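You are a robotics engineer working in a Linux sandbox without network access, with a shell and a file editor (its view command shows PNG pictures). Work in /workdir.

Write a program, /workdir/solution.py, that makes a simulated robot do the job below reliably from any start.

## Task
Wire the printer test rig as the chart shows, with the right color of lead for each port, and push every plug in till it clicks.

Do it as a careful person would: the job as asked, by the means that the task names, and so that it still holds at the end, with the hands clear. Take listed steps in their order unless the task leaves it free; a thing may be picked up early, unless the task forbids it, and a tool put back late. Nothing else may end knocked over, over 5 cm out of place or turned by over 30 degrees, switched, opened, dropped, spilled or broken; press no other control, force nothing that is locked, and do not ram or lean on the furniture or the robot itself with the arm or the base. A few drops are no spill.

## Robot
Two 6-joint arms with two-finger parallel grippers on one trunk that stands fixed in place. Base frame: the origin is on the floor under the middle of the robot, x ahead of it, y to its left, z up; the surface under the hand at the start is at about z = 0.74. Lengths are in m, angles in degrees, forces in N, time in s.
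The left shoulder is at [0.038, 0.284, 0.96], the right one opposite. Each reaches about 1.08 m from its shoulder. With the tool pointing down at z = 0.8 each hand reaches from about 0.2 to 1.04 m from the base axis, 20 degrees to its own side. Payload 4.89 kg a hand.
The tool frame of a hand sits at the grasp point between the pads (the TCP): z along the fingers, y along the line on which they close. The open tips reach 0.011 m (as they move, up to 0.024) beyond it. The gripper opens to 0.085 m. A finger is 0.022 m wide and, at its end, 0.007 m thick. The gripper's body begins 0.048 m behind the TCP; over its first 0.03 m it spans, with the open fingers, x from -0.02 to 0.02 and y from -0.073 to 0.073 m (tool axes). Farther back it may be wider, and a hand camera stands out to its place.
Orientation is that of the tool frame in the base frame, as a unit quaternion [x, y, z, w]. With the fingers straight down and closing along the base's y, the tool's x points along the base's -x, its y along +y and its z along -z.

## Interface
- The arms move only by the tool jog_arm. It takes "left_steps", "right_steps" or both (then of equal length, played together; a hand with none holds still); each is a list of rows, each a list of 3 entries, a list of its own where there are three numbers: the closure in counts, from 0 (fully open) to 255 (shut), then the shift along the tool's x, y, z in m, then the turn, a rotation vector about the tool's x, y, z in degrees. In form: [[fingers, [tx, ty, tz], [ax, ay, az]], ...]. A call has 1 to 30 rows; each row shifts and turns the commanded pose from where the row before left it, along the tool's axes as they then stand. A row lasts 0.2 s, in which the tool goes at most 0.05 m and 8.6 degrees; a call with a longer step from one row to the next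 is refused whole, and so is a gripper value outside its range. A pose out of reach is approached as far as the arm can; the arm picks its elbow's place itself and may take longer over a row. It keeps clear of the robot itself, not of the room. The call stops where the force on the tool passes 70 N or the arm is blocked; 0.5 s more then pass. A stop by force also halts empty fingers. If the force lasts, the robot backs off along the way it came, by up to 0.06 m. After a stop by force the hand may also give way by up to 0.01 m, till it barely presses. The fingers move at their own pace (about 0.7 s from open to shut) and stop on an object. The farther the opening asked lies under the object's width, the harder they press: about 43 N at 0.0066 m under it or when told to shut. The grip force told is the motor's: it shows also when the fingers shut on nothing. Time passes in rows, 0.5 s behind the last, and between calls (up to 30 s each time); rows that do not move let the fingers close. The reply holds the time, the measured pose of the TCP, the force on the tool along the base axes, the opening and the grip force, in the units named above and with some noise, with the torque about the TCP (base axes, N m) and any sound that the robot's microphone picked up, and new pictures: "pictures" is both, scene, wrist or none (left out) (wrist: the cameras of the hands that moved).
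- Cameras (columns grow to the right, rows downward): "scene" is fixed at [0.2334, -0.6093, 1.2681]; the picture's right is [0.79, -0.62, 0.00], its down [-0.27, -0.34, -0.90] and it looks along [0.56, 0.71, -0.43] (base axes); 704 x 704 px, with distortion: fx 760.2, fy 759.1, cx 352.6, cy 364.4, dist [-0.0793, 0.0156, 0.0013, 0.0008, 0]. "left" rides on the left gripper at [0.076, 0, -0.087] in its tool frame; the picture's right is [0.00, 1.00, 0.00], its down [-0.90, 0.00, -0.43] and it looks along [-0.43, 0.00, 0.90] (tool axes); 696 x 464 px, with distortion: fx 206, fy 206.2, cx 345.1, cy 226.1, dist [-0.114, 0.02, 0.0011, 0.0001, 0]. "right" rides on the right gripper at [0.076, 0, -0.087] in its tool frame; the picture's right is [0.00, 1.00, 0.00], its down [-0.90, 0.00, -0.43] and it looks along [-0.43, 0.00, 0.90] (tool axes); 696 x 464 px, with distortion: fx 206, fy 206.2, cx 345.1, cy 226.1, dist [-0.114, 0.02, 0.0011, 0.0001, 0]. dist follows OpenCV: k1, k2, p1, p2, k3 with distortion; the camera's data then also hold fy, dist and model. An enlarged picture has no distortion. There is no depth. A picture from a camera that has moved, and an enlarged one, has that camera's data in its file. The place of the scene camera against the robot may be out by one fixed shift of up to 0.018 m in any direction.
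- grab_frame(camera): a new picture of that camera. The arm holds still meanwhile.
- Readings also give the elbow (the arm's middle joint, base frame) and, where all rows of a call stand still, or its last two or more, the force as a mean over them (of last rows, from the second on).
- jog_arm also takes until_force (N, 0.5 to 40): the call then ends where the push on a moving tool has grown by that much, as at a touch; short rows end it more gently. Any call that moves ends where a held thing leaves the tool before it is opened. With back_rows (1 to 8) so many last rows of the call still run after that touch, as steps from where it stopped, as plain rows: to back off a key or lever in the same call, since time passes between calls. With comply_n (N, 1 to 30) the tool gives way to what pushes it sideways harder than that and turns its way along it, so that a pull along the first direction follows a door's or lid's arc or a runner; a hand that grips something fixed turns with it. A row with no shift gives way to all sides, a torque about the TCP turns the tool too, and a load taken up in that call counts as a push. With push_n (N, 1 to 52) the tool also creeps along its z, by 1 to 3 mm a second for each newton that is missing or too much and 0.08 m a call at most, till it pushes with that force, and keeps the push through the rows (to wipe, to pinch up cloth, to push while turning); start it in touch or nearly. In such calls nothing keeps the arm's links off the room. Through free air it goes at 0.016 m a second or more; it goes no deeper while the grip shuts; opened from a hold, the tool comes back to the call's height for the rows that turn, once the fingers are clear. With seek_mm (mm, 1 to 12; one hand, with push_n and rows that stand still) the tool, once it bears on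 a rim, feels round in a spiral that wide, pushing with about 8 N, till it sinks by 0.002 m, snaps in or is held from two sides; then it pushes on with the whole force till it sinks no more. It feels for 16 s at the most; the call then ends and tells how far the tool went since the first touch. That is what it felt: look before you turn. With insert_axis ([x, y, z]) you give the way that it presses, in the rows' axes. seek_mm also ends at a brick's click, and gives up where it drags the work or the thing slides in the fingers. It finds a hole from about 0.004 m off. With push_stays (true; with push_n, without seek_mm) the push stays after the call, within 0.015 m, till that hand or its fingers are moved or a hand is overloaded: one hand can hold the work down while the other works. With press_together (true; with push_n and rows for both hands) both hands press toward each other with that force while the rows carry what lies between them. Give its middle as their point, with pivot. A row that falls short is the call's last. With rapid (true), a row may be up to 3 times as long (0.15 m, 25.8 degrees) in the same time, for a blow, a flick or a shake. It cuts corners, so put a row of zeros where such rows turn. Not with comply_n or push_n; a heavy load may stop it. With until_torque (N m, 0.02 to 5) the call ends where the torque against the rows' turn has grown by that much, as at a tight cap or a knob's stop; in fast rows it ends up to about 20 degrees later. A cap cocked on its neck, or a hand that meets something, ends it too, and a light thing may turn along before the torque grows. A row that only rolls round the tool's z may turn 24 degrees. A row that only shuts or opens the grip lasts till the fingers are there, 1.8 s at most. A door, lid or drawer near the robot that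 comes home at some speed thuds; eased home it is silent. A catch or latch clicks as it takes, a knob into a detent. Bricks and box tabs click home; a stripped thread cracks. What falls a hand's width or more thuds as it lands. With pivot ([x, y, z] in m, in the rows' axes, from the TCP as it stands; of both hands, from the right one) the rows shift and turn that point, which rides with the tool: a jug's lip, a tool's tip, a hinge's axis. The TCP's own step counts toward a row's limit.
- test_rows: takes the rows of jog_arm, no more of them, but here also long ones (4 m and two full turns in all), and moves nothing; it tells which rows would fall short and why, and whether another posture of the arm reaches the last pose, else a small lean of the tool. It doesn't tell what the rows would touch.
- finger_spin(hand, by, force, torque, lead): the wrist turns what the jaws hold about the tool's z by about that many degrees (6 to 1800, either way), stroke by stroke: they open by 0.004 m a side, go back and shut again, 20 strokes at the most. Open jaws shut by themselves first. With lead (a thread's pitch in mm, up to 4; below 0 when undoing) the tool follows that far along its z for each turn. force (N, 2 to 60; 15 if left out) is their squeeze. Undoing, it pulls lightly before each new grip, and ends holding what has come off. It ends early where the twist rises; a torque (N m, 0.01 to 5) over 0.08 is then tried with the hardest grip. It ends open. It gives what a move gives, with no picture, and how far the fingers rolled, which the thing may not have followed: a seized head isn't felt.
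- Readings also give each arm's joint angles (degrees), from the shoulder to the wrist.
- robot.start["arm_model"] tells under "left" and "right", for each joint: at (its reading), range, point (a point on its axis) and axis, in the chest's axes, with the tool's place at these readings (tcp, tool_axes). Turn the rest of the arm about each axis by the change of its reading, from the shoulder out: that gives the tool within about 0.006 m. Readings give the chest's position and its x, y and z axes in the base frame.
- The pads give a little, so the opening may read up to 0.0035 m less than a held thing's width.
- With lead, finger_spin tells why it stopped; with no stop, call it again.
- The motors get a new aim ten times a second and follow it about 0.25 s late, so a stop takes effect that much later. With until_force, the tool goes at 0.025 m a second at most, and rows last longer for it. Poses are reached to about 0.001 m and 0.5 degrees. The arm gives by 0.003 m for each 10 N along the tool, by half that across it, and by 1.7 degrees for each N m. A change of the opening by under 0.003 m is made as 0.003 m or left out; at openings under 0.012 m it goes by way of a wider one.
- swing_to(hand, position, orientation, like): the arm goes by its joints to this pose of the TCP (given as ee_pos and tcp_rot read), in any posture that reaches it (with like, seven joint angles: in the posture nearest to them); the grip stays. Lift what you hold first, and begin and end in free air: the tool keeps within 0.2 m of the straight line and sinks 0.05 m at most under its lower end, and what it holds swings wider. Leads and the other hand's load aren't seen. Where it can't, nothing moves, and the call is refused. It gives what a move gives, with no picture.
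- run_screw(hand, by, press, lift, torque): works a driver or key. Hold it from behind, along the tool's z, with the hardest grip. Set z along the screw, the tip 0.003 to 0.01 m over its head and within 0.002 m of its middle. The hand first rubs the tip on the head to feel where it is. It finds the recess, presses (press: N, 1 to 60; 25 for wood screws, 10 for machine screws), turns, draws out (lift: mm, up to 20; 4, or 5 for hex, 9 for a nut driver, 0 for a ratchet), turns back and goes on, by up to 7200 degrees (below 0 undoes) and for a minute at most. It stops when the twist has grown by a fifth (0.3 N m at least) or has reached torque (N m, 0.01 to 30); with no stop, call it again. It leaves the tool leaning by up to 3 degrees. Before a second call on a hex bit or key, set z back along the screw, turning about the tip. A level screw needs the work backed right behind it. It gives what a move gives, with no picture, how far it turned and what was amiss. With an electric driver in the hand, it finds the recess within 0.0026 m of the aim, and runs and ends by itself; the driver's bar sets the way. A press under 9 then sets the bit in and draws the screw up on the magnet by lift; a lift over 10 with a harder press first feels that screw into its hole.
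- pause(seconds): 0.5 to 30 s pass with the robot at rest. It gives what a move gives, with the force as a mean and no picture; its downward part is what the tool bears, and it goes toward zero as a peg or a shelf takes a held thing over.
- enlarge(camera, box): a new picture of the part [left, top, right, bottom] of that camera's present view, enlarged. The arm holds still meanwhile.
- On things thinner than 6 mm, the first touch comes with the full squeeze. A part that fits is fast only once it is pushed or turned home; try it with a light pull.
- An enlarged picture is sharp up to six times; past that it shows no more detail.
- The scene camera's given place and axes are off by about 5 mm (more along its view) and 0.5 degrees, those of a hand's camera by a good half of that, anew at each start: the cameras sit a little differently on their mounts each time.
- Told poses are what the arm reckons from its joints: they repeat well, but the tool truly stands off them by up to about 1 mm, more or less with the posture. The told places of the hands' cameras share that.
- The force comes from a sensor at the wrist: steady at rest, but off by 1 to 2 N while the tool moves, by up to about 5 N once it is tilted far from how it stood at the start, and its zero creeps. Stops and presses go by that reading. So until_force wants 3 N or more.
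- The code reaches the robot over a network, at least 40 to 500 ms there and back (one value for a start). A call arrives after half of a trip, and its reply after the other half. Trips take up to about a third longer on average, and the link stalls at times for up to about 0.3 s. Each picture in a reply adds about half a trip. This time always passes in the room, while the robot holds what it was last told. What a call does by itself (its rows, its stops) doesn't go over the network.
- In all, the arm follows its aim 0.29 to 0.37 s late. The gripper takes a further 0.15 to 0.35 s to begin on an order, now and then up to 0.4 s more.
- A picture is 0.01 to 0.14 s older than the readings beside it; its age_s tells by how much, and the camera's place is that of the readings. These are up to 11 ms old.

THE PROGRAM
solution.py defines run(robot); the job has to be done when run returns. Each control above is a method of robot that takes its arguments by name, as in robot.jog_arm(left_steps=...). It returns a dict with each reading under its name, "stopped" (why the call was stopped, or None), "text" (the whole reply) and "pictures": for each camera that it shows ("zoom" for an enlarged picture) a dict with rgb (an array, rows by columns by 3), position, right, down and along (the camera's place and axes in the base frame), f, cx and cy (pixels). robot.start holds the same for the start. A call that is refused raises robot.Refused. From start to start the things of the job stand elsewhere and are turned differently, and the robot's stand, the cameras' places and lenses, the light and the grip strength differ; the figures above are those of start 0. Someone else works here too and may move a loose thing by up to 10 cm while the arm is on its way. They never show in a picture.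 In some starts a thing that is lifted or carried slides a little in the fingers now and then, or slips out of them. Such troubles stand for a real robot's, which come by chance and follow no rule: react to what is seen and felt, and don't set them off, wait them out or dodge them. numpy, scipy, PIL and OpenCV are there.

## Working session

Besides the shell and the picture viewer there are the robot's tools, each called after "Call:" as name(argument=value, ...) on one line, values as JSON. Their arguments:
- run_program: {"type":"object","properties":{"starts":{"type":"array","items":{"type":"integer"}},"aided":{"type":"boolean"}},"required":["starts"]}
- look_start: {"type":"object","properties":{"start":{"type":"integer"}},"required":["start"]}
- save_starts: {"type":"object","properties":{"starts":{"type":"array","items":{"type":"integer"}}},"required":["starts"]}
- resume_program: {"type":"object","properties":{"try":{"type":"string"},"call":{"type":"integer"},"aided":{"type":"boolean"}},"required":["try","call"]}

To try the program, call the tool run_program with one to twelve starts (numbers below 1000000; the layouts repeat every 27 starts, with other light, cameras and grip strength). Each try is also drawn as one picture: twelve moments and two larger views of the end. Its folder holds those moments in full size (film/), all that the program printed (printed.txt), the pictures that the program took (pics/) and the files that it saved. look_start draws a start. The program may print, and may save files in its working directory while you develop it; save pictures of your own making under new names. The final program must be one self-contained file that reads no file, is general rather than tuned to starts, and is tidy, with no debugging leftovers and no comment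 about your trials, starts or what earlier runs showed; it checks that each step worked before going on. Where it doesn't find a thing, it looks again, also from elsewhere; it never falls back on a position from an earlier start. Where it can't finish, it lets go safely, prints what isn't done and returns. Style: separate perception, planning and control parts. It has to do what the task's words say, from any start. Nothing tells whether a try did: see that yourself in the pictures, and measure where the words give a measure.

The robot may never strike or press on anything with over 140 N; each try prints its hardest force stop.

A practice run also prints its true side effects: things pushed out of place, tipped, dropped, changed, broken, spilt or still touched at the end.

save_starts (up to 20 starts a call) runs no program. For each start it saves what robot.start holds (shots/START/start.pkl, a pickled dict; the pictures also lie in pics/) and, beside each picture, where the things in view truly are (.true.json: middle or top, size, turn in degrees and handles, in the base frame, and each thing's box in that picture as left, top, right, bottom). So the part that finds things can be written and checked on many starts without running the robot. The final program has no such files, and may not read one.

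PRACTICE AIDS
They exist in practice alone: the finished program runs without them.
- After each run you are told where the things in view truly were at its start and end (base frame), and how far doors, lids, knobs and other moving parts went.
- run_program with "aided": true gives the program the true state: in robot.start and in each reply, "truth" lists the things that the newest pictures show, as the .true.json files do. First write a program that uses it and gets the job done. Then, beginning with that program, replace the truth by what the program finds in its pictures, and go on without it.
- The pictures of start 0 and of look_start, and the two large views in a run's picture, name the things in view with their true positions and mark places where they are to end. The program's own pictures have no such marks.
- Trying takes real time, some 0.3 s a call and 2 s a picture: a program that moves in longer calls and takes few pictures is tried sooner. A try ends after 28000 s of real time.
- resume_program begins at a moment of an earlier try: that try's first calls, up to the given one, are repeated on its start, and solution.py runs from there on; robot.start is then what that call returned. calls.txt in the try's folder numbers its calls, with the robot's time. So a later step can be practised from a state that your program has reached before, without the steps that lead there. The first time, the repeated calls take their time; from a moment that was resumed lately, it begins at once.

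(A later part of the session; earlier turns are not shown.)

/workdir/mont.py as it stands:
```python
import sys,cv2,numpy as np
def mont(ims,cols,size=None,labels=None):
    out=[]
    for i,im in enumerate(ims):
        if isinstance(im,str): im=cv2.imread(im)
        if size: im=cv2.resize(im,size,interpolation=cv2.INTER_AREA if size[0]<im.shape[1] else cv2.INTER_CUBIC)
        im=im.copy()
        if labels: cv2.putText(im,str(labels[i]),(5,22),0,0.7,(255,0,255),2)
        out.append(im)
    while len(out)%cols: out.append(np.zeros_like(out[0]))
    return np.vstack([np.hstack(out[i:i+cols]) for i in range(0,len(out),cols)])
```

```bash
cd /workdir; cat src/h_plan.py src/m_arms.py
```

```text
# ----------------------------------------------------------------------------
# Planning
# ----------------------------------------------------------------------------

FINGER_REACH, PAD_WIDTH, PAD_THICKNESS = 0.024, 0.022, 0.0075
AJAR_OPENING = 0.023
LONGEST_SPAN = CORD_LENGTH - 0.03


def slanted_grasp():
    """The tool in the plug's frame: leaning 45 degrees back over the cord, the tongue left free."""
    axes = turn(Z, 180) @ tool_axes(tilt=-45)
    lowest_corner = np.array([-PLUG_LENGTH / 2, 0, 0.001 - PLUG_THICKNESS / 2])
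    return frame(axes, lowest_corner - axes @ [-PAD_WIDTH / 2, 0, FINGER_REACH])


GRASP = slanted_grasp()


def tail_of(plug):
    return place(plug, -X * (PLUG_LENGTH + 0.006))


def seat_of(rig, socket):
    """The pose of a plug that is home in a socket."""
    return rig @ frame(np.stack([-Z, -Y, -X], 1), SOCKETS[socket])


def tool_yaw(tool):
    return float(np.degrees(np.arctan2(-tool[0, 1], tool[1, 1])))


def gripper_points(inner, opening):
    """Points on the gripper as its fingers close from an opening to an inner width."""
    pad = opening / 2 + PAD_THICKNESS
    half = [corners(np.linspace(-1, 1, 9) * PAD_WIDTH / 2, np.linspace(inner / 2, pad, 5), FINGER_REACH - np.arange(4) * 0.004),
            corners(np.linspace(-0.009, 0.009, 4), (pad, pad + 0.0045, pad + 0.009), (0.012, 0.004, -0.013)),
            corners((-0.04, 0.04, 0.095), (0.0, 0.04), (-0.08, -0.12))]
    half += [corners((-0.016, 0, 0.016), [y], [z])
             for y, z in ((0.045, -0.027), (0.052, -0.035), (0.06, -0.046), (0.07, -0.058), (0.07, -0.08))]
    half = np.concatenate(half)
    return np.concatenate([half, half * [1, -1, 1]])


class Reach:
    """Tells from the arm's model whether a pose leaves the elbow well bent."""

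    def __init__(self, start, hand):
        model = start["arm_model"][hand]
        points, axes = np.array(model["point"]), np.array(model["axis"])
        across = axes[1] * np.sign(axes[1, 1])
        self.shoulder = np.array(start["chest position"]) + points[0]
        self.offset = (points[6] - points[0]) @ across
        self.upper, self.fore = (np.linalg.norm(np.cross(points[a] - points[b], across)) for a, b in ((3, 1), (4, 3)))
        self.knuckle = abs((points[6] - points[5]) @ axes[5])
        self.hand = abs((model["tcp"] - points[5]) @ axes[6])

    def allows(self, tool):
        wrist = tool[:3, 3] - self.hand * tool[:3, 2] - self.shoulder
        out = np.hypot(*wrist[:2])
        if out < 0.3 or abs(tool_yaw(tool)) > 135:
            return False
        across = turn(Z, np.degrees(np.arctan2(wrist[1], wrist[0]) - np.arcsin(self.offset / out))) @ Y
        forward = np.cross(tool[:3, 2], across)
        span = np.linalg.norm(wrist - self.offset * across - self.knuckle * forward / np.linalg.norm(forward))
        return span ** 2 < self.upper ** 2 + self.fore ** 2 + 2 * self.upper * self.fore * np.cos(np.radians(28))


class PickPlanner:
    """Decides whether a plug can be grasped where it lies, and else how to shift it to where it can."""

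    def __init__(self, table, colour, plug, reach):
        self.table, self.colour, self.plug, self.reach = table, colour, plug, reach
        self.level = table.rig[2, 3]
        self.heights = table.heights(colour, plug)

    def clear(self, points, heights, margin=0.003):
        under = self.table.sample(heights, points[None])[0]
        if np.any((under > 0) & (points[:, 2] - self.level < under + 0.0005)):
            return False
        x, y, z = place(inverse(self.table.rig), points).T
        plugged = [(sx - 0.006, sx + 0.006, sy - 0.008, sy + 0.008, sz + 0.04) for sx, sy, sz in SOCKETS]
        return not any(np.any((x > x0 - margin) & (x < x1 + margin) & (y > y0 - margin) & (y < y1 + margin)
                              & (z < top + 0.001)) for x0, x1, y0, y1, top in RIG_BLOCKS + plugged)

    def can_grasp(self, plug=None, heights=None, margin=0.003):
        tool = (self.plug if plug is None else plug) @ GRASP
        return (self.reach.allows(tool) and self.reach.allows(shifted(tool, 0.04 * Z))
                and self.clear(place(tool, gripper_points(PLUG_WIDTH + 0.004, AJAR_OPENING)),
                               self.heights if heights is None else heights, margin))

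    def upright_tool(self, spot, tip_height):
        yaw = wrapped(heading(spot) - 180)
        yaw = yaw if abs(yaw) < 125 else wrapped(yaw - 180)
        return frame(tool_axes(yaw), [*spot[:2, 3], self.level + tip_height + FINGER_REACH])

    def pinch(self):
        """A free upright grip on the plug or else on its cord: (tool pose, width held), or None."""
        options = [(self.plug @ frame(origin=X * (slide - PLUG_LENGTH / 2)), tip_height, PLUG_WIDTH)
                   for slide in (0, -0.006, 0.006, -0.012, 0.012) for tip_height in (0.002, 0.0058)]
        options += [(spot, 0.0008, CORD_WIDTH) for spot in self.table.cord_from(self.colour, self.plug, 0.07)[3:]]
        for spot, tip_height, width in options:
            tool = self.upright_tool(spot, tip_height)
            points = place(tool, gripper_points(width + 0.004, width + AJAR_OPENING - PLUG_WIDTH))
            if self.reach.allows(tool) and self.clear(points, self.heights, 0.001):
                return tool, width
        return None

    def free_place(self, pinch, anchor, nearest_x, least_shift):
        """Where to take the pinch so that the plug can be grasped: a tool pose, or None."""
        longest = max(np.linalg.norm(tail_of(self.plug) - anchor), LONGEST_SPAN)
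        options = []
        for shift in corners(np.arange(-0.09, 0.091, 0.006), np.arange(-0.06, 0.061, 0.015), [0]):
            origin = self.plug[:3, 3] + shift
            outward = np.degrees(np.arctan2(*(origin - anchor)[1::-1]))
            if np.linalg.norm(shift) >= least_shift and origin[0] > nearest_x:
                options += [(np.linalg.norm(shift) + 0.001 * abs(wrapped(yaw - outward)), yaw, origin)
                            for yaw in (outward, 90, -90, 135, -135, 180)
                            if abs(tool_yaw(pinch) + wrapped(yaw - heading(self.plug))) < 135]
        plugs = [frame(turn(Z, yaw), origin) for _, yaw, origin in sorted(options, key=lambda option: option[0])[:600]]
        footprint = corners(np.linspace(-PLUG_LENGTH - 0.01, TONGUE_LENGTH, 12), (-0.007, 0, 0.007), [0])
        for spare in (0.006, 0.002):
            roomy = cv2.dilate(self.heights, disc(2 * spare / self.table.grid.step))
            roomy[~self.table.seen] = 0.003
            for plug in plugs:
                tool = plug @ inverse(self.plug) @ pinch
                if (np.linalg.norm(tail_of(plug) - anchor) <= longest
                        and self.table.sample(roomy, place(plug, footprint)[None]).max() == 0
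                        and self.can_grasp(plug, roomy, 0.003 + spare) and self.reach.allows(tool)):
                    return tool
        return None


def by_hand(plugs):
    """The left plug of a lead for the left hand, the right one for the right."""
    return dict(zip(HANDS, sorted(plugs, key=lambda plug: -plug[1, 3])))


def next_lead(table, colours, reach, setbacks):
    """The lead that is easiest to take now: on top, with free plugs, and near the robot."""
    def effort(colour):
        plugs = by_hand(table.plugs[colour])
        blocked = sum(not PickPlanner(table, colour, plug, reach[hand]).can_grasp() for hand, plug in plugs.items())
        return (3 * (not table.uncovered(colour)) + blocked + 2 * setbacks[colour]
                + np.mean([plug[0, 3] for plug in plugs.values()]))

    return min(colours, key=effort)


def search_offsets():
    """Where to try round a socket's expected place, the likeliest first."""
    offsets = corners(np.arange(-3, 4) * 0.0016, np.arange(-1, 2) * 0.0016, [0])
    return sorted(offsets, key=lambda offset: np.hypot(offset[0], 2.2 * offset[1]))[:13]


# ----------------------------------------------------------------------------
# Control: arms and cameras
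# ----------------------------------------------------------------------------

ROW_TIME, MOST_ROWS = 0.2, 30
OPEN, AJAR, NARROW, SHUT = 0, 185, 219, 255


class Trouble(Exception):
    """A step did not work out as planned."""


class Arms:
    """Moves the hands through poses; aim is where each hand was last told to be."""

    def __init__(self, robot):
        self.robot, self.reading = robot, robot.start
        self.aim = {hand: self.pose(hand) for hand in HANDS}
        self.closure = dict.fromkeys(HANDS, OPEN)

    def pose(self, hand):
        return frame(Rotation.from_quat(self.reading[hand + "_tcp_rot"]).as_matrix(), self.reading[hand + "_ee_pos"])

    def force(self, hand):
        return np.array(self.reading[hand + "_wrist_force"])

    def opening(self, hand):
        return self.reading[hand + "_opening"]

    def heard_click(self):
        return any(word in str(self.reading.get("heard")) for word in ("snap", "click"))

    def settle(self, *hands):
        """Lets the arms come to rest, and takes the measured poses of these hands as their aims."""
        self.reading = self.robot.pause(seconds=0.5)
        for hand in hands:
            self.aim[hand] = self.pose(hand)

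    def rows(self, legs, speed):
        """Rows that take the hands through legs, each a {hand: pose}, and the poses they end in."""
        at = {hand: self.aim[hand] for leg in legs for hand in leg}
        rows = {hand: [] for hand in at}
        for leg in legs:
            ways = {hand: inverse(at[hand]) @ leg.get(hand, at[hand]) for hand in at}
            count = max(max(np.linalg.norm(way[:3, 3]) / (speed * ROW_TIME),
                            np.linalg.norm(turn_vector(way[:3, :3])) / min(8.0, 60 * speed), 1)
                        for way in ways.values())
            count = int(np.ceil(count))
            for hand, way in ways.items():
                spin = turn_vector(way[:3, :3]) / count
                rows[hand] += [[self.closure[hand], (turn(spin, -done) @ way[:3, 3] / count).tolist(), spin.tolist()]
                               for done in range(count)]
            at.update(leg)
        return rows, at

    def play(self, legs, speed, **options):
        """Plays the legs; False if the robot stopped on the way."""
        rows, ends = self.rows(legs, speed)
        self.aim.update(ends)
        for first in range(0, len(next(iter(rows.values()))), MOST_ROWS):
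            steps = {hand + "_steps": some[first:first + MOST_ROWS] for hand, some in rows.items()}
            self.reading = self.robot.jog_arm(**steps, **options)
            if self.reading["stopped"]:
                return False
        return True

    def move(self, *legs, speed=0.2):
        """A move through free air, which has to arrive."""
        hands = {hand for leg in legs for hand in leg}
        if not self.play(legs, speed) or any(distance(self.pose(hand), self.aim[hand]) > 0.015 for hand in hands):
            stopped = self.reading["stopped"]
            self.settle(*hands)
            raise Trouble(f"a move did not arrive ({stopped or 'it fell short'})")

    def feel(self, hand, goal, force, speed=0.025):
        """Moves towards a pose until the push has grown by a force; True if it has."""
        return not self.play([{hand: goal}], speed, until_force=force)

    def grip(self, hand, closure):
        self.closure[hand] = closure
        self.reading = self.robot.jog_arm(**{hand + "_steps": [[closure, [0, 0, 0], [0, 0, 0]]]})


class Eyes:
    """Takes enlarged pictures with the hand cameras."""

    def __init__(self, arms):
        self.arms = arms
        self.whole = {hand: arms.robot.start["pictures"][hand] for hand in HANDS}
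        self.seat = {hand: inverse(arms.pose(hand)) @ camera_pose(self.whole[hand]) for hand in HANDS}
        self.mount = {hand: np.eye(4) for hand in HANDS}

    def pose_to_see(self, hand, point, axes, away):
        """The tool pose from which the camera sees a point well clear of the fingers."""
        seat = self.seat[hand]
        sight = seat[:3, :3] @ turn(X, 15) @ Z
        return frame(axes, point - axes @ (seat[:3, 3] + away * sight))

    def look(self, hand, points):
        """A view that takes in these points as far as the camera covers them."""
        whole = self.whole[hand]
        local = place(inverse(self.arms.pose(hand) @ self.seat[hand]), points)
        local[:, 2] = np.maximum(local[:, 2], 0.45 * np.linalg.norm(local, axis=1))
        lens = np.array([[whole["f"], 0, whole["cx"]], [0, whole["f"], whole["cy"]], [0, 0, 1.0]])
        pixels = cv2.projectPoints(local, np.zeros(3), np.zeros(3), lens, np.array(whole.get("dist", [0.0] * 5)))[0]
        size = np.array(whole["rgb"].shape[1::-1])
        half = np.clip(np.ptp(pixels[:, 0], axis=0) / 2, size / 12, (size - 1) / 2)
        middle = np.clip((pixels[:, 0].min(0) + pixels[:, 0].max(0)) / 2, half, size - 1 - half)
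        box = [int(value) for value in (*(middle - half), *(middle + half))]
        return View(self.arms.robot.enlarge(camera=hand, box=box)["pictures"]["zoom"], self.mount[hand])
```

```bash
cd /workdir; cat src/p_job.py src/z_dev.py
```

```text
# ----------------------------------------------------------------------------
# Control: the job
# ----------------------------------------------------------------------------

class Job:
    """Surveys the bench and wires the leads one after another."""

    def __init__(self, robot):
        self.arms = Arms(robot)
        self.eyes = Eyes(self.arms)
        self.reach = {hand: Reach(robot.start, hand) for hand in HANDS}
        self.rig, self.rig_by_hand, self.chart = None, {}, None
        self.plugged = set()
        self.held, self.taken_at = {}, {}
        self.bias = {hand: np.zeros(3) for hand in HANDS}
        self.setbacks = dict.fromkeys(COLOURS, 0)
        self.nearest_x = np.inf

    # Getting to know the bench

    def go_and_rest(self, goals):
        self.arms.move(goals)
        self.arms.settle()

    def locate_rig(self):
        for x, y in ((0.76, 0.2), (0.66, 0.3), (0.84, 0.15)):
            self.go_and_rest({hand: frame(tool_axes(), (x, y * SIDE[hand], 1.02)) for hand in HANDS})
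            views = {hand: self.eyes.look(hand, corners((x - 0.14, x + 0.22), y * SIDE[hand] + np.array([-0.25, 0.25]),
                                                        [TABLE_HEIGHT])) for hand in HANDS}
            rig = find_rig(views.values())
            if rig is not None:
                return rig, views
        raise Trouble("the rig was not found")

    def measure_rig(self):
        """Measures rig and camera mounts from several sides, and returns the rig's printed labels."""
        rig, first = self.locate_rig()
        views = {hand: [first[hand]] for hand in HANDS}
        middle = {"left": 0.115, "right": -0.165}
        for stances in (((35, 15), (0, 35), (-35, 15), (0, 10)), ((20, 25), (-20, 25), (0, 15))):
            for yaw, tilt in stances:
                self.go_and_rest({hand: self.eyes.pose_to_see(hand, place(rig, (-0.01, y, 0.055)),
                                                              rig[:3, :3] @ tool_axes(yaw, tilt), 0.21)
                                  for hand, y in middle.items()})
                for hand, y in middle.items():
                    extent = corners((-0.06, 0.015), (y - 0.135, y + 0.135), (0.012, 0.066))
                    views[hand].append(self.eyes.look(hand, place(rig, extent)))
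            fits = {hand: calibrate(views[hand], rig) for hand in HANDS}
            if all(fits.values()):
                break
        else:
            raise Trouble("the sockets could not be measured")
        for hand, (mount, pose) in fits.items():
            self.eyes.mount[hand], self.rig_by_hand[hand] = mount, pose
        self.rig = frame(fits["left"][1][:3, :3], np.mean([pose[:3, 3] for _, pose in fits.values()], 0))
        hands = ["left" if y >= 0 else "right" for y in SOCKETS[:, 1]]
        return [read_label(views[hand][-1], self.rig_by_hand[hand], socket) for socket, hand in enumerate(hands)]

    def look_up_chart(self, labels):
        for back, aside in ((0.1, 0.0), (0.1, 0.12), (0.1, -0.12), (0.2, 0.0)):
            self.go_and_rest({hand: self.rig @ frame(tool_axes(0, 60), (-back, aside + 0.14 * SIDE[hand], 0.30))
                              for hand in HANDS})
            span = [[x, aside + y, z] for x, z in ((0.05, 0.0), (0.2, 0.27)) for y in (-0.3, 0.3)]
            for hand in HANDS:
                wide = self.eyes.look(hand, place(self.rig, span))
                boxes = name_boxes(wide)
                chart = boxes and (read_chart(self.eyes.look(hand, chart_extent(wide, boxes)), labels)
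                                   or read_chart(wide, labels))
                if chart:
                    return chart
        raise Trouble("the chart could not be read")

    def lookout(self, hand, back=0.11):
        return self.rig @ frame(tool_axes(), (-back, 0.2 * SIDE[hand] - 0.02, 0.28))

    def survey(self, back=0.11):
        """A map of the table in front of the rig."""
        self.go_and_rest({hand: self.lookout(hand, back) for hand in HANDS})
        xs = (-back - 0.2, -back + 0.08)
        views = [self.eyes.look(hand, place(self.rig, corners(xs, SIDE[hand] * np.array(ys) - 0.02, [0])))
                 for hand in HANDS for ys in ((-0.03, 0.27), (0.24, 0.52))]
        table = TableMap(views, Grid(shifted(self.rig, 0.006 * Z), xs, (-0.54, 0.5), 0.001), self.rig)
        self.nearest_x = min([self.nearest_x] + [plug[0, 3] for plugs in table.plugs.values() for plug in plugs])
        return table

    # Taking plugs from the table

    def travel(self, hand, goal):
        """Moves a hand to a pose without winding its wrist the wrong way round."""
        start = self.arms.aim[hand]
        legs = [{hand: goal}]
        if abs(tool_yaw(goal) - tool_yaw(start)) > 150:
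            legs.insert(0, {hand: frame(tool_axes(), (start[:3, 3] + goal[:3, 3]) / 2)})
        self.arms.move(*legs)

    def look_closely(self, hand, colour, expected):
        """Looks at a plug from straight above, and returns a planner for it."""
        yaw = wrapped(heading(expected) - 180)
        axes = tool_axes(yaw if abs(yaw) < 125 else wrapped(yaw - 180))
        below = frame(turn(Z, tool_yaw(frame(axes))), [*place(expected, -X * 0.015)[:2], self.rig[2, 3] + 0.008])
        camera = below[:3, 3] + 0.22 * Z
        camera[0] = min(camera[0], self.rig[0, 3] - 0.12)
        self.arms.closure[hand] = AJAR
        self.travel(hand, frame(axes, camera - axes @ self.eyes.seat[hand][:3, 3]))
        self.arms.settle()
        grid = Grid(frame(below[:3, :3], [*camera[:2], below[2, 3]]), (-0.1, 0.11), (-0.13, 0.13), 0.0006)
        table = TableMap([self.eyes.look(hand, grid.outline())], grid, self.rig)
        plugs = sorted(table.plugs[colour], key=lambda plug: distance(plug, expected))
        if not plugs:
            raise Trouble(f"the {colour} plug is not where it was")
        return PickPlanner(table, colour, plugs[0], self.reach[hand])

    def close_on(self, hand, tool, width):
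        """Lowers the hand and shuts it; True if it then holds something this wide."""
        arms = self.arms
        arms.closure[hand] = AJAR if width > 0.01 else NARROW
        self.travel(hand, shifted(tool, 0.022 * Z))
        if arms.feel(hand, tool, 5):
            arms.settle(hand)
        if arms.pose(hand)[2, 3] < tool[2, 3] + 0.0015:
            arms.grip(hand, SHUT)
            if -0.003 < arms.opening(hand) - width < 0.0015:
                return True
            arms.grip(hand, AJAR)
        arms.move({hand: shifted(tool, 0.05 * Z)})
        return False

    def set_down(self, hand, tool):
        """Lowers what a hand holds to a pose or until it rests, and lets go."""
        arms = self.arms
        if arms.feel(hand, tool, 5, speed=0.025):
            arms.settle(hand)
        arms.grip(hand, AJAR)
        arms.move({hand: shifted(arms.aim[hand], 0.05 * Z)})

    def shift_plug(self, hand, planner, anchor, least_shift):
        """Moves a plug to a free place, and returns where it should now lie."""
        pinch = planner.pinch()
        target = pinch and planner.free_place(pinch[0], anchor, self.nearest_x, least_shift)
        if target is None:
            raise Trouble(f"there is no room to take the {planner.colour} plug")
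        if not self.close_on(hand, *pinch):
            return planner.plug
        halfway = frame(tool_axes(tool_yaw(pinch[0]) + wrapped(tool_yaw(target) - tool_yaw(pinch[0])) / 2),
                        (pinch[0][:3, 3] + target[:3, 3]) / 2)
        self.arms.move(*({hand: shifted(pose, 0.018 * Z)} for pose in (pinch[0], halfway, target)), speed=0.1)
        self.set_down(hand, shifted(target, 0.001 * Z))
        return target @ inverse(pinch[0]) @ planner.plug

    def take(self, hand, colour, expected, anchor):
        """Grasps a plug and lifts it; anchor is where the cord's other end is."""
        arms, missed = self.arms, 0
        for _ in range(6):
            planner = self.look_closely(hand, colour, expected)
            expected = planner.plug
            if missed >= 2 or not planner.can_grasp():
                expected, missed = self.shift_plug(hand, planner, anchor, 0.015 if missed else 0.0), 0
            elif self.close_on(hand, planner.plug @ GRASP, PLUG_WIDTH):
                break
            else:
                missed += 1
        else:
            raise Trouble(f"the {colour} plug could not be grasped")
        tool, inward = planner.plug @ GRASP, -planner.plug[:3, 0]
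        self.held[hand] = inverse(GRASP) @ frame(origin=Z * (tool[2, 3] - arms.pose(hand)[2, 3]))
        self.taken_at[hand] = tool
        arms.move({hand: shifted(tool, 0.04 * Z + 0.01 * inward)},
                  {hand: frame(tool_axes(tool_yaw(tool)), tool[:3, 3] + 0.08 * Z + 0.04 * inward)}, speed=0.12)
        self.check_grips()

    def check_grips(self):
        lost = [hand for hand in self.held if self.arms.opening(hand) < PLUG_WIDTH - 0.0035]
        for hand in lost:
            del self.held[hand]
        if lost:
            raise Trouble(f"a plug slipped from the {lost[0]} hand")

    def carry(self, *legs, speed=0.12):
        self.arms.move(*legs, speed=speed)
        self.check_grips()

    # Plugging in

    def tool_at(self, hand, socket):
        """The tool pose that has the held plug home in a socket."""
        return shifted(seat_of(self.rig_by_hand[hand], socket), self.bias[hand]) @ inverse(self.held[hand])

    def waiting_pose(self, y, back, height):
        return self.rig @ frame(tool_axes(0, 45), (-back, y, height))

    def push_home(self, hand, home):
        """Pushes the plug down from just over a socket: None if it only meets the rim, else whether it clicked."""
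        arms = self.arms
        arms.feel(hand, shifted(home, -0.012 * Z), 10, speed=0.015)
        clicked = arms.heard_click()
        if not clicked and arms.pose(hand)[2, 3] - home[2, 3] > TONGUE_LENGTH - 0.002:
            return None
        for force in (24, 34):
            if clicked:
                break
            arms.settle(hand)
            arms.feel(hand, shifted(arms.aim[hand], -force / 1000 * Z), force, speed=0.015)
            clicked = arms.heard_click()
        return clicked

    def insert(self, hand, socket):
        arms = self.arms
        home, front = self.tool_at(hand, socket), -self.rig[:3, 0]
        over = (TONGUE_LENGTH + 0.004) * Z
        self.carry({hand: shifted(home, 0.06 * front + 0.04 * Z)}, {hand: shifted(home, 0.025 * Z)})
        for offset in search_offsets():
            arms.settle(hand)
            self.carry({hand: shifted(home, offset + over)}, speed=0.05)
            self.eyes.look(hand, place(seat_of(self.rig, socket), corners((-0.04, 0.012), (-0.02, 0.02), [0])))
            clicked = self.push_home(hand, shifted(home, offset))
            arms.settle(hand)
            if clicked:
                self.bias[hand] += 0.4 * offset
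                return
            self.carry({hand: shifted(home, offset + over)}, speed=0.05)
        raise Trouble("a plug did not go into its socket")

    def withdraw(self, hand):
        """Lets go of a plug that is home, and draws back from the rig."""
        arms = self.arms
        arms.grip(hand, AJAR)
        del self.held[hand]
        tool = arms.aim[hand]
        arms.move({hand: shifted(tool, -0.04 * tool[:3, 2])}, speed=0.08)
        return shifted(tool, 0.1 * Z - 0.13 * self.rig[:3, 0])

    def wire(self, colour, plugs):
        """Takes a loose lead by both plugs and puts them in, the left one first."""
        arms, plugs = self.arms, by_hand(plugs)
        sockets = dict(zip(HANDS, sorted(self.chart[colour], key=lambda socket: -SOCKETS[socket, 1])))
        self.take("left", colour, plugs["left"], tail_of(plugs["right"]))
        self.take("right", colour, plugs["right"], tail_of(arms.aim["left"] @ self.held["left"]))
        left_y, right_y = (SOCKETS[sockets[hand], 1] for hand in HANDS)
        middle = (left_y + right_y) / 2
        self.carry({hand: self.rig @ frame(tool_axes(-45 * SIDE[hand]), (-0.175, middle + 0.15 * SIDE[hand], 0.22))
                    for hand in HANDS},
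                   {"left": self.waiting_pose(left_y, 0.12, 0.18), "right": self.waiting_pose(left_y - 0.25, 0.12, 0.18)})
        self.insert("left", sockets["left"])
        self.plugged.add(sockets["left"])
        self.carry({"left": self.withdraw("left")}, {"left": self.waiting_pose(max(left_y, right_y + 0.3), 0.2, 0.26)},
                   speed=0.2)
        self.insert("right", sockets["right"])
        self.plugged.add(sockets["right"])
        arms.move({"right": self.withdraw("right")})

    def let_go(self):
        """Lays down whatever the hands hold."""
        for hand in list(self.held):
            self.arms.move({hand: shifted(self.arms.aim[hand], 0.05 * Z)})
            self.arms.grip(hand, AJAR)
            del self.held[hand]

    def open_sockets(self, colour):
        return [socket for socket in self.chart[colour] if socket not in self.plugged]

    def work(self):
        self.chart = self.look_up_chart(self.measure_rig())
        for _ in range(8):
            table = self.survey()
            ready = [colour for colour in self.chart if len(self.open_sockets(colour)) == len(table.plugs[colour]) == 2]
            if not ready:
                break
            colour = next_lead(table, ready, self.reach, self.setbacks)
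            try:
                self.wire(colour, table.plugs[colour])
            except Trouble as trouble:
                print(f"The {colour} lead: {trouble}.")
                self.setbacks[colour] += 1
                self.let_go()


def run(robot):
    job = Job(robot)
    job.work()
    print(sorted(job.plugged))

import json as _json, sys as _sys, time as _time, traceback as _tb
_log=open('log.jsonl','w')
def _enc(o):
    return np.round(o,5).tolist() if isinstance(o,np.ndarray) else (float(o) if isinstance(o,(np.floating,np.integer,np.bool_)) else str(o))
def note(**k): _log.write(_json.dumps(k,default=_enc)+'\n'); _log.flush()
class _Rec:
    def __init__(s,r):
        s._r=r; s.start=r.start; s.Refused=r.Refused; s.n=0; s.t=_time.process_time()
        note(n=0,truth=r.start.get('truth'))
    def __getattr__(s,name):
        f=getattr(s._r,name)
        def g(**k):
            st=[]; fr=_sys._getframe(1)
            while fr and fr.f_code.co_name!='run':
                if not fr.f_code.co_name.startswith(('<','_')): st.append(fr.f_code.co_name)
                fr=fr.f_back
            cpu=_time.process_time()-s.t; s.n+=1
            try: rep=f(**k)
            except s.Refused as e:
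                note(n=s.n,call=name,refused=str(e)); raise
            s.t=_time.process_time()
            note(n=s.n,call=name,by='<'.join(st),cpu=round(cpu,2),args={a:(len(v) if a.endswith('steps') else v) for a,v in k.items()},
                 **{a:v for a,v in rep.items() if a not in ('pictures','text','chest position','chest axes')},
                 text=[l for l in rep['text'].split('\n') if not l.startswith(('left','right','chest','time'))][:6])
            return rep
        return g
def _trace(*names):
    for nm in names:
        def w(f,nm):
            def g(*a,**k):
                r=f(*a,**k); note(fn=nm,out=r); return r
            return g
        if nm in globals(): globals()[nm]=w(globals()[nm],nm)
_run=run
def run(robot): _run(_Rec(robot))
_trace('next_lead','read_chart','calibrate')
def _tm(cls,*names):
    for nm in names:
        def w(f,nm):
            def g(s,*a,**k):
                note(enter=nm,a=[x for x in a if isinstance(x,(str,int,float,np.ndarray))])
                try: r=f(s,*a,**k)
                except Trouble as e:
                    note(leave=nm,trouble=str(e)); raise
                note(leave=nm,out=getattr(r,'plug',r if not isinstance(r,TableMap) else r.plugs)); return r
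            g.__name__=nm
            return g
        if hasattr(cls,nm): setattr(cls,nm,w(getattr(cls,nm),nm))
_tm(Job,'survey','look_closely','close_on','shift_plug','take','push_home','insert','wire','let_go')
```

```bash
cd /workdir; cat src/c_rig.py src/e_table.py
```

```text
# ----------------------------------------------------------------------------
# Perception: the rig
# ----------------------------------------------------------------------------

def socket_scores(view, grid):
    """For each cell, how much it looks like the middle of an empty socket's top."""
    half = (np.array(SOCKET_SIZE) / 2 / grid.step).astype(int) - 1
    along_x, along_y = (ramp(np.abs(np.arange(-n, n + 1)) * grid.step, hole / 2 + 0.0005, hole / 2 - 0.0005)
                        for n, hole in zip(half, SOCKET_HOLE))
    pattern = (1 - np.outer(along_x, along_y)).astype(np.float32)
    image, seen = view.rectify(grid)
    scores = cv2.matchTemplate(grey(image), pattern, cv2.TM_CCOEFF_NORMED)
    scores = np.pad(np.nan_to_num(scores), [(n, n) for n in half])
    return scores * cv2.erode(seen.astype(np.uint8), np.ones(pattern.shape, np.uint8))


def find_rig(views):
    """The rig's rough pose, by a vote of all that looks like a socket; None if it isn't in view."""
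    pool, votes = 4, {}
    for height in set(SOCKETS[:, 2]):
        grid = Grid(frame(origin=Z * (TABLE_HEIGHT + height)), (0.5, 1.15), (-0.6, 0.6), 0.0008)
        scores = np.max([socket_scores(view, grid) for view in views], 0)
        scores = cv2.dilate(ramp(scores, 0.5, 0.8).astype(np.float32), disc(11))
        votes[height] = cv2.blur(scores, (7, 7))[::pool, ::pool]
    best = (0.0, None)
    for yaw in np.arange(-20, 20.1, 1.0):
        total = 0
        for (x, y, _), height in zip(SOCKETS @ turn(Z, yaw).T, SOCKETS[:, 2]):
            shift = np.array([[1, 0, -y / grid.step / pool], [0, 1, -x / grid.step / pool]])
            total = total + cv2.warpAffine(votes[height], shift, votes[height].shape[::-1])
        score, cell = peak(total)
        if score > best[0]:
            best = (score, frame(turn(Z, yaw), [*grid.points(cell * pool)[:2], TABLE_HEIGHT]))
    return best[1] if best[0] > 6.0 else None


def sight_sockets(view, rig, reach):
    """The empty sockets that a view shows near where they should be, as (view, index, pixel)."""
    sights = []
    for index, socket in enumerate(SOCKETS):
        top = rig @ frame(origin=socket)
        if view.shows([top[:3, 3]]):
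            span = [(-size / 2 - reach, size / 2 + reach) for size in SOCKET_SIZE]
            grid = Grid(top, *span, 0.00025)
            score, cell = peak(socket_scores(view, grid))
            if score > 0.75:
                sights.append((view, index, view.project(grid.points(cell))))
    return sights


def calibrate(views, rig):
    """Fits the camera's mount and the rig's pose to one hand's views: (mount, rig), or None."""
    def unpack(values):
        return nudge(values), rig @ frame(turn(Z, np.degrees(values[9])), values[6:9])

    def misses(values):
        mount, pose = unpack(values)
        points = place(pose, SOCKETS)
        errors = [(view.project(points[index], mount) - pixel) / view.lens[0, 0]
                  * np.linalg.norm(points[index] - view.told[:3, 3]) / 0.0002 for view, index, pixel in sights]
        return np.concatenate(errors + [values[:3] / 0.003, values[3:6] / 0.006, values[8:9] / 0.002])

    values = np.zeros(10)
    for reach in (0.010, 0.003):
        sights = [sight for view in views for sight in sight_sockets(view, unpack(values)[1], reach)]
        if len(sights) < 12:
            return None
        fit = least_squares(misses, values, loss="soft_l1", x_scale=0.001)
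        values = fit.x
        for view in views:
            view.mount = unpack(values)[0]
    return unpack(values) if np.median(np.abs(fit.fun)) < 2.5 else None


# ----------------------------------------------------------------------------
# Perception: the leads on the table
# ----------------------------------------------------------------------------

def colour_maps(image, table, step):
    """For each colour, how well each cell fits it; table marks cells that are mostly bare table."""
    image = cv2.GaussianBlur(image.astype(np.float32), (0, 0), 0.0005 / step)
    level = np.median(image[table], 0)
    balanced = image / level
    maps = tints(balanced)
    maps["dark"] = ramp(balanced.max(2), 0.45, 0.3)
    light = balanced.min(2)
    covered = cv2.dilate((sum(maps.values()) > 0.3).astype(np.uint8), disc(0.012 / step)) > 0
    coarse = cv2.resize(np.where(covered | ~table, 1, light), None, fx=step / 0.003, fy=step / 0.003,
                        interpolation=cv2.INTER_AREA)
    ground = cv2.medianBlur(np.clip(coarse * 128, 64, 255).astype(np.uint8), 25).astype(np.float32) / 128
    ground = cv2.resize(cv2.GaussianBlur(ground, (0, 0), 3), light.shape[::-1])
    headroom = np.clip(250 / level.max() / ground - 1, 0.15, 0.36)
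    maps["white"] = ramp((light / ground - 1) / headroom, 0.35, 0.7)
    return maps


class PlugPattern:
    """Weights that tell a plug lying on the table from whatever else has its colour."""

    def __init__(self, step):
        self.xs, self.ys = (-0.046, 0.018), (-0.014, 0.014)
        grid = Grid(np.eye(4), self.xs, self.ys, step)
        x, y, _ = np.moveaxis(grid.points(np.moveaxis(np.indices(grid.shape), 0, -1)), -1, 0)

        def patch(back, front, inner, outer):
            weights = (ramp(x, back - step, back + step) * ramp(x, front + step, front - step)
                       * ramp(abs(y), inner - step, inner + step) * ramp(abs(y), outer + step, outer - step))
            return (weights / weights.sum()).astype(np.float32)

        half = PLUG_WIDTH / 2
        self.body = patch(-PLUG_LENGTH, 0, -1, half)
        self.around = (2 * patch(-PLUG_LENGTH, 0.008, half + 0.001, half + 0.005)
                       + patch(-PLUG_LENGTH - 0.012, -PLUG_LENGTH - 0.001, 0.0045, 0.011)
                       + patch(TONGUE_LENGTH + 0.002, 0.017, -1, half)) / 4
        self.cord = patch(-0.044, -PLUG_LENGTH - 0.002, -1, 0.0015)
        self.tongue = patch(0.001, TONGUE_LENGTH, -1, TONGUE_WIDTH / 2)

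    def weights(self, colour):
        """The weights for the colour's own map and for the white one."""
        own = 0.6 * self.body - 0.7 * self.around + 0.2 * self.cord
        return own if colour == "white" else own - 0.15 * self.tongue, 0.2 * self.tongue


class TableMap:
    """The table from above as colour maps, each cell taken from the nearest view."""

    def __init__(self, views, grid, rig):
        self.grid, self.rig, self.pattern = grid, rig, PlugPattern(grid.step)
        points = grid.points(np.moveaxis(np.indices(grid.shape), 0, -1))
        self.board = np.zeros(grid.shape, np.uint8)
        grid.fill(self.board, place(rig, corners(RIG_BLOCKS[0][:2], RIG_BLOCKS[0][2:4], [0])), 1)
        self.maps = {name: np.zeros(grid.shape, np.float32) for name in (*COLOURS, "dark")}
        nearest = np.full(grid.shape, np.inf)
        for view in views:
            image, seen = view.rectify(grid)
            table = seen & (self.board == 0)
            if np.count_nonzero(table) > 1000:
                away = np.linalg.norm(points - view.pose[:3, 3], axis=2)
                chosen = seen & (away < nearest)
                nearest[chosen] = away[chosen]
                for name, values in colour_maps(image, table, grid.step).items():
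                    self.maps[name][chosen] = values[chosen]
        self.seen = np.isfinite(nearest)
        self.plugs = {colour: self.find_plugs(colour) for colour in COLOURS}

    def sample(self, image, points):
        cells = self.grid.cells(points).astype(np.float32)
        return cv2.remap(image, cells[..., 1], cells[..., 0], cv2.INTER_LINEAR)

    def match(self, colour, middle, yaw, reach):
        """The best score and pose of a plug that points at this yaw, its middle near a point."""
        axes, pattern = turn(Z, yaw), self.pattern
        pose = frame(axes, middle + axes[:, 0] * PLUG_LENGTH / 2)
        patch = Grid(pose, *(np.add(span, (-reach, reach)) for span in (pattern.xs, pattern.ys)), self.grid.step)
        origin, row, column = self.grid.cells(patch.points([[0, 0], [1, 0], [0, 1]]))[:, ::-1]
        warp = np.stack([column - origin, row - origin, origin], 1)
        scores = sum(cv2.matchTemplate(cv2.warpAffine(self.maps[name], warp, patch.shape[::-1],
                                                      flags=cv2.INTER_LINEAR | cv2.WARP_INVERSE_MAP),
                                       weights, cv2.TM_CCORR)
                     for name, weights in zip((colour, "white"), pattern.weights(colour)))
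        score, cell = peak(scores)
        return score, frame(axes, place(pose, [*(cell * patch.step - reach), 0]))

    def find_plugs(self, colour):
        """The poses of up to two plugs of a colour that lie on the table, the clearer one first."""
        step, found = self.grid.step, []
        solid = cv2.blur(self.maps[colour] * (self.board == 0), (int(0.011 / step),) * 2) > 0.75
        count, _, stats, middles = cv2.connectedComponentsWithStats(solid.astype(np.uint8))
        for index in range(1, count):
            if 1e-5 < stats[index, cv2.CC_STAT_AREA] * step ** 2 < 8e-4:
                middle = self.grid.points(middles[index, ::-1])
                _, pose = max((self.match(colour, middle, yaw, 0.008) for yaw in range(0, 360, 15)),
                              key=lambda fit: fit[0])
                middle = place(pose, -X * PLUG_LENGTH / 2)
                found.append(max((self.match(colour, middle, heading(pose) + yaw, 0.003)
                                  for yaw in np.arange(-12, 12.1, 1.5)), key=lambda fit: fit[0]))
        found = sorted((fit for fit in found if fit[0] > 0.6), key=lambda fit: -fit[0])[:2]
        return [frame(pose[:3, :3], [*pose[:2, 3], self.rig[2, 3] + PLUG_THICKNESS / 2]) for _, pose in found]

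    def uncovered(self, colour):
        """True if the lead shows unbroken from plug to plug, so that no other lies across it."""
        parts = cv2.connectedComponents(cv2.dilate((self.maps[colour] > 0.5).astype(np.uint8),
                                                   np.ones((2, 2), np.uint8)))[1]
        cells = [self.grid.cells(place(plug, -X * PLUG_LENGTH / 2)).astype(int) for plug in self.plugs[colour]]
        return len(cells) == 2 and parts[tuple(cells[0])] == parts[tuple(cells[1])]

    def cord_from(self, colour, plug, length):
        """Poses along the cord behind a plug, 5 mm apart, x pointing back towards the plug."""
        at, poses = shifted(plug, -plug[:3, 0] * PLUG_LENGTH), []
        bends = [frame(turn(Z, bend)) for bend in sorted(range(-30, 31, 3), key=abs)]
        ahead = corners(np.linspace(-0.012, -0.004, 5), (-0.0015, 0, 0.0015), [0])
        while len(poses) * 0.005 < length:
            fits = self.sample(self.maps[colour], np.array([place(at @ bend, ahead) for bend in bends])).mean(1)
            if fits.max() < 0.4:
                break
            at = at @ bends[int(fits.argmax())] @ frame(origin=-0.005 * X)
            poses.append(at)
        return poses

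    def heights(self, colour, plug):
        """How high things stand over the table, leaving out one plug and its cord."""
        grid, step = self.grid, self.grid.step
        body = corners((-PLUG_LENGTH, TONGUE_LENGTH), (-PLUG_WIDTH / 2, PLUG_WIDTH / 2), [0])
        bodies, own = np.zeros((2, *grid.shape), np.uint8)
        for other in (other for plugs in self.plugs.values() for other in plugs):
            grid.fill(own if other is plug else bodies, place(other, body), 1)
        near_plugs = cv2.dilate(bodies | own, disc(0.012 / step)) > 0
        free = cv2.dilate(self.board, disc(0.008 / step)) == 0
        heights = np.zeros(grid.shape, np.float32)
        for name, values in self.maps.items():
            mask = (values > 0.6) & free
            bulky = cv2.morphologyEx((mask & ~near_plugs).astype(np.uint8), cv2.MORPH_OPEN, disc(0.009 / step))
            heights = np.maximum(heights, 0.025 * bulky)
            if name in COLOURS and name != colour:
                thin = cv2.morphologyEx((mask & (own == 0)).astype(np.uint8), cv2.MORPH_OPEN, disc(0.002 / step))
                heights = np.maximum(heights, CORD_WIDTH * thin)
        heights = np.maximum(heights, PLUG_THICKNESS * bodies).astype(np.float32)
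        return cv2.dilate(heights, disc(0.003 / step))
```

```bash
cd /workdir; cat dv.py ins.py hov.py seq.py src/z_probe.py; python ins.py 3 009_start0 009_start2 009_start4 009_start9 2>&1 | head -80
```

```text
import json,cv2,numpy as np,glob
from mont import mont
np.set_printoptions(precision=4,suppress=True,linewidth=200)
import functools
@functools.lru_cache(64)
def log(d): return [json.loads(l) for l in open(f'/workdir/runs/{d}/log.jsonl')]
def pic(d,n,name='zoom'):
    k=[e['n'] for e in zooms(d)].index(n)
    b=sorted(glob.glob(f'/workdir/runs/{d}/pics/*_zoom.png'),key=lambda f:int(f.split('/')[-1].split('_')[0]))[k][:-4]
    p={k:(np.array(v) if isinstance(v,list) else v) for k,v in json.load(open(b+'.json')).items()}
    p['rgb']=cv2.imread(b+'.png')[:,:,::-1].copy(); return p
def zooms(d,by=''): return [e for e in log(d) if e.get('call')=='enlarge' and by in e.get('by','')]
def show(ims,cols,size=None,labels=None,name='a'):
    cv2.imwrite(f'/workdir/v/{name}.png',mont([np.ascontiguousarray(i[:,:,::-1]) if i.ndim==3 else cv2.cvtColor(i,cv2.COLOR_GRAY2BGR) for i in ims],cols,size,labels))
from dv import *
import sys
def ins(d,maxp=3):
    L=log(d); i=0; cur=None; np_=0
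    for e in L:
        if e.get('enter')=='wire': print('WIRE',e['a'][0])
        if e.get('enter')=='insert': print(' insert',e['a']); np_=0
        if e.get('enter')=='push_home': cur=e['a']; np_+=1; home=np.array(cur[1])[:3,3]; s=''
        elif e.get('leave')=='push_home':
            if np_<=maxp or e.get('out'): print('   ',np_,s,e.get('out'))
            cur=None
        elif cur and e.get('call')=='jog_arm':
            h=cur[0]; s+=f"#{e['n']} d={((np.array(e[h+'_ee_pos'])-home)*1e3).round(1).tolist()} F={e[h+'_wrist_force']} {'S' if e['stopped'] else '-'} {e.get('heard') or ''}| "
if __name__=='__main__':
    for d in sys.argv[2:]: print(d); ins(d,int(sys.argv[1]))
from dv import *
import sys
def firsts(d):
    out=[]; f=False
    for e in log(d):
        if e.get('enter')=='insert': f=e['a']
        if f and e.get('call')=='enlarge' and 'insert' in e['by']: out.append((e['n'],f)); f=False
    return out
if __name__=='__main__':
    ims=[];lb=[]
    for d in sys.argv[1:]:
        for n,a in firsts(d):
            im=pic(d,n)['rgb'][:,150:546]; ims.append((255*(im/255.)**0.7).astype(np.uint8)); lb.append(f'{d[9:]} #{n} {a[0][0]}{a[1]}')
    show(ims,7,(258,300),lb)
from dv import *
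import sys
def seq(d,a,b,h):
    for e in log(d):
        if e.get('call') and a<=e['n']<=b:
            if 'time' in e: print(e['n'],e['call'][:5],'<'.join(e.get('by','').split('<')[1:3]),round(e['time'],1),e[h+'_ee_pos'],e[h+'_wrist_force'],e[h+'_opening'],e.get('heard') or '',(e['stopped'] or '')[11:60])
            else: print(e['n'],e['call'],e.get('heard') or '',[ (t['centre'],t['yaw'],t['tilt']) for t in e.get('truth',[]) if t['name']=='motor plug' and t['centre'][2]>0.76] if len(sys.argv)>5 else '')
if __name__=='__main__': seq(sys.argv[1],int(sys.argv[2]),int(sys.argv[3]),sys.argv[4])

def run(robot):
    np.set_printoptions(precision=1,suppress=True)
    arms=Arms(robot); h='left'; arms.closure={'left':255,'right':255}
    p0=arms.pose(h)
    for i in range(1,17):
        arms.play([{h:shifted(p0,-0.002*i*Z)},{h:shifted(p0,-0.002*i*Z)},{h:shifted(p0,-0.002*i*Z)}],0.02)
        print(i*2,(arms.pose(h)-p0)[:3,3]*1e3,arms.force(h),arms.reading.get('heard') or '',end=' |')
        if arms.force(h)[2]>38: break
009_start0
WIRE yellow
 insert ['left', 2]
    1 #50 d=[-0.2, -0.1, 6.0] F=[0.4, -0.4, -0.8] S | #52 d=[-0.5, -0.1, 1.1] F=[-1.2, -1.6, 0.9] S snap|  True
 insert ['right', 9]
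    1 #61 d=[0.3, 0.4, 8.1] F=[3.4, 1.1, 2.6] S |  None
    2 #67 d=[0.3, 0.1, 7.9] F=[3.2, 0.9, 3.4] S |  None
    3 #73 d=[0.5, -0.5, 8.5] F=[2.2, 0.9, 1.6] S |  None
    6 #91 d=[0.4, 0.5, 5.9] F=[2.5, 1.1, 0.6] S | #93 d=[0.0, 0.3, -0.3] F=[3.7, 0.5, 5.9] S snap|  True
WIRE blue
 insert ['left', 6]
    1 #133 d=[-0.5, -0.2, 5.1] F=[-0.4, -0.1, -1.8] S | #135 d=[-0.4, -0.3, 1.1] F=[-1.5, -1.5, 1.1] S snap|  True
 insert ['right', 0]
    1 #144 d=[0.2, -0.1, 7.0] F=[2.6, 0.9, 3.7] S | #146 d=[0.0, -0.5, -0.1] F=[3.3, -0.3, 5.4] S snap|  True
WIRE white
 insert ['left', 4]
    1 #176 d=[-0.4, 0.8, 9.6] F=[-1.3, 0.4, -0.5] S |  None
    2 #182 d=[-0.6, 1.0, 9.0] F=[0.1, -0.2, -0.4] S |  None
    3 #188 d=[-0.2, 0.0, 8.6] F=[0.2, 0.2, -0.1] S |  None
WIRE green
 insert ['left', 3]
    1 #300 d=[-0.5, -0.4, 14.1] F=[-1.2, 0.9, 0.3] S |  None
    2 #306 d=[-0.6, -0.1, 8.3] F=[-1.9, 1.9, 1.0] S |  None
    3 #312 d=[-0.9, 1.8, 8.8] F=[-1.0, 3.8, -0.3] S |  None
WIRE red
 insert ['left', 5]
    1 #414 d=[-0.1, -0.3, 6.1] F=[1.2, -0.6, -1.9] S | #416 d=[-0.6, -0.3, 0.7] F=[0.3, 0.6, 1.2] S snap|  True
 insert ['right', 1]
    1 #425 d=[0.4, -0.5, 9.9] F=[2.1, 1.3, 4.9] S |  None
    2 #431 d=[-0.3, 0.5, 10.7] F=[1.4, 0.9, 4.2] S |  None
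    3 #437 d=[-1.2, -0.3, 10.2] F=[0.9, 1.3, 4.0] S |  None
WIRE white
009_start2
WIRE red
 insert ['left', 5]
    1 #50 d=[0.8, -0.4, 9.8] F=[-1.5, -2.2, 2.6] S |  None
    2 #56 d=[-0.1, 0.0, 9.9] F=[-1.9, -1.7, 1.5] S |  None
    3 #62 d=[-0.8, 0.3, 10.7] F=[-1.3, -1.3, 0.7] S |  None
WIRE blue
 insert ['left', 6]
    1 #174 d=[0.6, 0.1, 6.5] F=[-1.4, -1.3, 0.8] S | #176 d=[0.5, 0.1, 1.4] F=[-2.0, -2.6, 1.5] S snap|  True
 insert ['right', 0]
    1 #185 d=[-0.0, 0.2, 4.3] F=[2.5, 1.8, -0.4] S | #187 d=[-0.3, 0.0, 1.7] F=[3.6, 2.0, 2.7] S | #189 d=[-0.3, -0.1, 1.4] F=[3.6, 1.5, 3.1] S |  False
    2 #195 d=[1.3, 0.3, 1.7] F=[6.8, 2.1, 7.2] - | #197 d=[0.8, 0.2, 1.4] F=[3.6, 0.5, 2.4] S | #199 d=[0.2, -0.1, 0.9] F=[0.2, 1.2, 3.1] S |  False
    3 #205 d=[-1.8, 0.2, 1.8] F=[-0.8, 1.9, 6.5] - | #207 d=[-2.2, -0.1, 1.2] F=[-1.0, 0.0, 2.8] S | #209 d=[-2.3, 0.0, 1.0] F=[-2.0, 0.6, 3.2] S |  False
WIRE yellow
 insert ['left', 2]
    1 #319 d=[0.4, -0.1, 8.6] F=[-2.9, -1.4, 1.4] S |  None
    2 #325 d=[0.8, -0.5, 9.4] F=[-2.4, -1.8, 1.5] S |  None
    3 #331 d=[-0.4, 0.1, 10.1] F=[-5.8, -1.8, 0.5] S |  None
WIRE white
 insert ['left', 4]
    1 #433 d=[0.3, -0.1, 8.8] F=[-2.6, -2.0, 1.7] S |  None
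    2 #439 d=[-0.4, -0.0, 9.3] F=[-2.3, -2.1, 1.1] S |  None
    3 #445 d=[-0.9, 0.1, 9.7] F=[-5.4, -2.9, 1.2] S |  None
    7 #469 d=[0.4, -1.4, 6.3] F=[-2.7, -1.7, -0.8] S | #471 d=[0.2, -1.3, 1.5] F=[-3.9, -2.3, 1.8] S snap|  True
 insert ['right', 7]
    1 #480 d=[0.5, 0.4, 5.5] F=[3.0, 2.3, -0.2] S | #482 d=[-0.3, -0.0, 0.9] F=[2.1, 1.6, 2.4] S snap|  True
WIRE green
 insert ['left', 3]
    1 #533 d=[0.3, -0.5, 7.1] F=[-2.0, -1.7, 2.3] S |  None
    2 #539 d=[-0.1, 0.6, 8.2] F=[-2.0, -1.5, 1.7] S |  None
    3 #545 d=[-1.1, -0.1, 9.2] F=[-6.7, -2.1, 0.9] S |  None
WIRE red
WIRE red
WIRE red
009_start4
WIRE yellow
 insert ['left', 2]
    1 #50 d=[-0.6, -0.3, 5.9] F=[-2.3, 1.6, -0.8] S | #52 d=[-1.3, -0.3, 0.2] F=[-3.6, 1.7, 1.4] S snap|  True
 insert ['right', 9]
    1 #61 d=[-0.1, 0.1, 4.6] F=[1.8, 0.2, -2.1] S | #63 d=[-0.2, -0.1, -0.1] F=[-1.5, -0.3, -0.1] S snap|  True
WIRE red
 insert ['left', 5]
    1 #103 d=[-0.6, -0.3, 4.4] F=[0.4, 1.4, -1.2] S | #105 d=[-0.9, -0.2, 1.4] F=[-2.8, 1.3, 0.8] S | #107 d=[-0.5, -0.1, 0.5] F=[-3.2, 1.3, 0.6] S |  False
    2 #113 d=[1.0, -0.3, 5.7] F=[1.2, 1.3, 1.5] S | #115 d=[1.0, -0.0, 1.9] F=[1.5, 1.7, 3.2] S | #117 d=[0.2, -0.0, 0.6] F=[-1.5, 1.3, 3.2] S |  False
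    3 #123 d=[-1.4, -0.0, 7.7] F=[-2.8, 1.2, 0.0] S |  None
009_start9
WIRE white
 insert ['left', 4]
```

```bash
cd /workdir; python hov.py 009_start2 009_start0; python seq.py 009_start2 44 53 left t; cat runs/010_start2/printed.txt | head; sed -n 44,52p runs/009_start2/calls.txt | cut -c1-200
```

```text
44 jog_a move<take 64.9 [0.729, 0.1269, 0.8469] [0.3, -0.1, 0.1] 0.0159  
45 jog_a move<carry 70.0 [0.7231, 0.1842, 0.9209] [-1.6, -1.0, 0.7] 0.0159  
46 jog_a move<carry 72.2 [0.8049, 0.1847, 0.8518] [-2.4, -1.3, 0.6] 0.0159  
47 pause insert<g 73.5 [0.8046, 0.1849, 0.8518] [-2.2, -1.4, 0.6] 0.0159  
48 jog_a move<carry 75.0 [0.8058, 0.1845, 0.8403] [-2.3, -1.5, 0.9] 0.0159  
49 enlarge  [([0.827, 0.184, 0.829], 89.0, 1), ([0.743, -0.066, 0.91], 90.0, 1)]
50 jog_a feel<push_home 77.4 [0.8063, 0.1847, 0.8364] [-1.5, -2.2, 2.6] 0.0159  row 5 (left hand): the force on the tool changed 
51 pause insert<g 78.8 [0.8062, 0.1847, 0.8364] [-1.6, -2.0, 2.0] 0.0159  
52 jog_a move<carry 80.0 [0.8053, 0.1852, 0.8391] [-1.9, -0.9, 0.2] 0.0159  
53 pause insert<g 81.3 [0.8053, 0.1851, 0.839] [-1.8, -0.8, 0.2] 0.0159  
2 [-0.1  0.  -2.2] [-2.3 -1.7  1.2]  |4 [ 0.3  0.  -4. ] [-0.3 -1.4  3. ]  |6 [ 0.2  0.1 -4.2] [ 1.1 -2.4  5.9]  |8 [ 0.1  0.  -4.2] [-1.9 -0.7 10. ]  |10 [ 0.   0.  -4.3] [-2.4 -0.4 13.5]  |12 [-0.1  0.  -4.4] [-2.8 -0.3 16.9]  |14 [-0.2  0.  -4.4] [-3.1  0.  20.4]  |16 [-0.4  0.1 -4.5] [-3.4  0.  24.3]  |18 [-0.4  0.3 -4.6] [-3.4  0.3 27.5]  |20 [-0.5  0.3 -4.7] [-4.   0.1 30.7]  |22 [-0.6  0.3 -4.8] [-4.4  0.4 34.2]  |24 [-0.7  0.3 -4.9] [-4.9  0.8 37.8]  |26 [-0.8  0.3 -5. ] [-5.   1.1 39.8]  |44 64.9 s jog_arm
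45 70.0 s jog_arm
46 72.2 s jog_arm
47 73.5 s pause
48 75.0 s jog_arm
49 75.3 s enlarge
50 77.4 s jog_arm
51 78.8 s pause
52 80.0 s jog_arm
```

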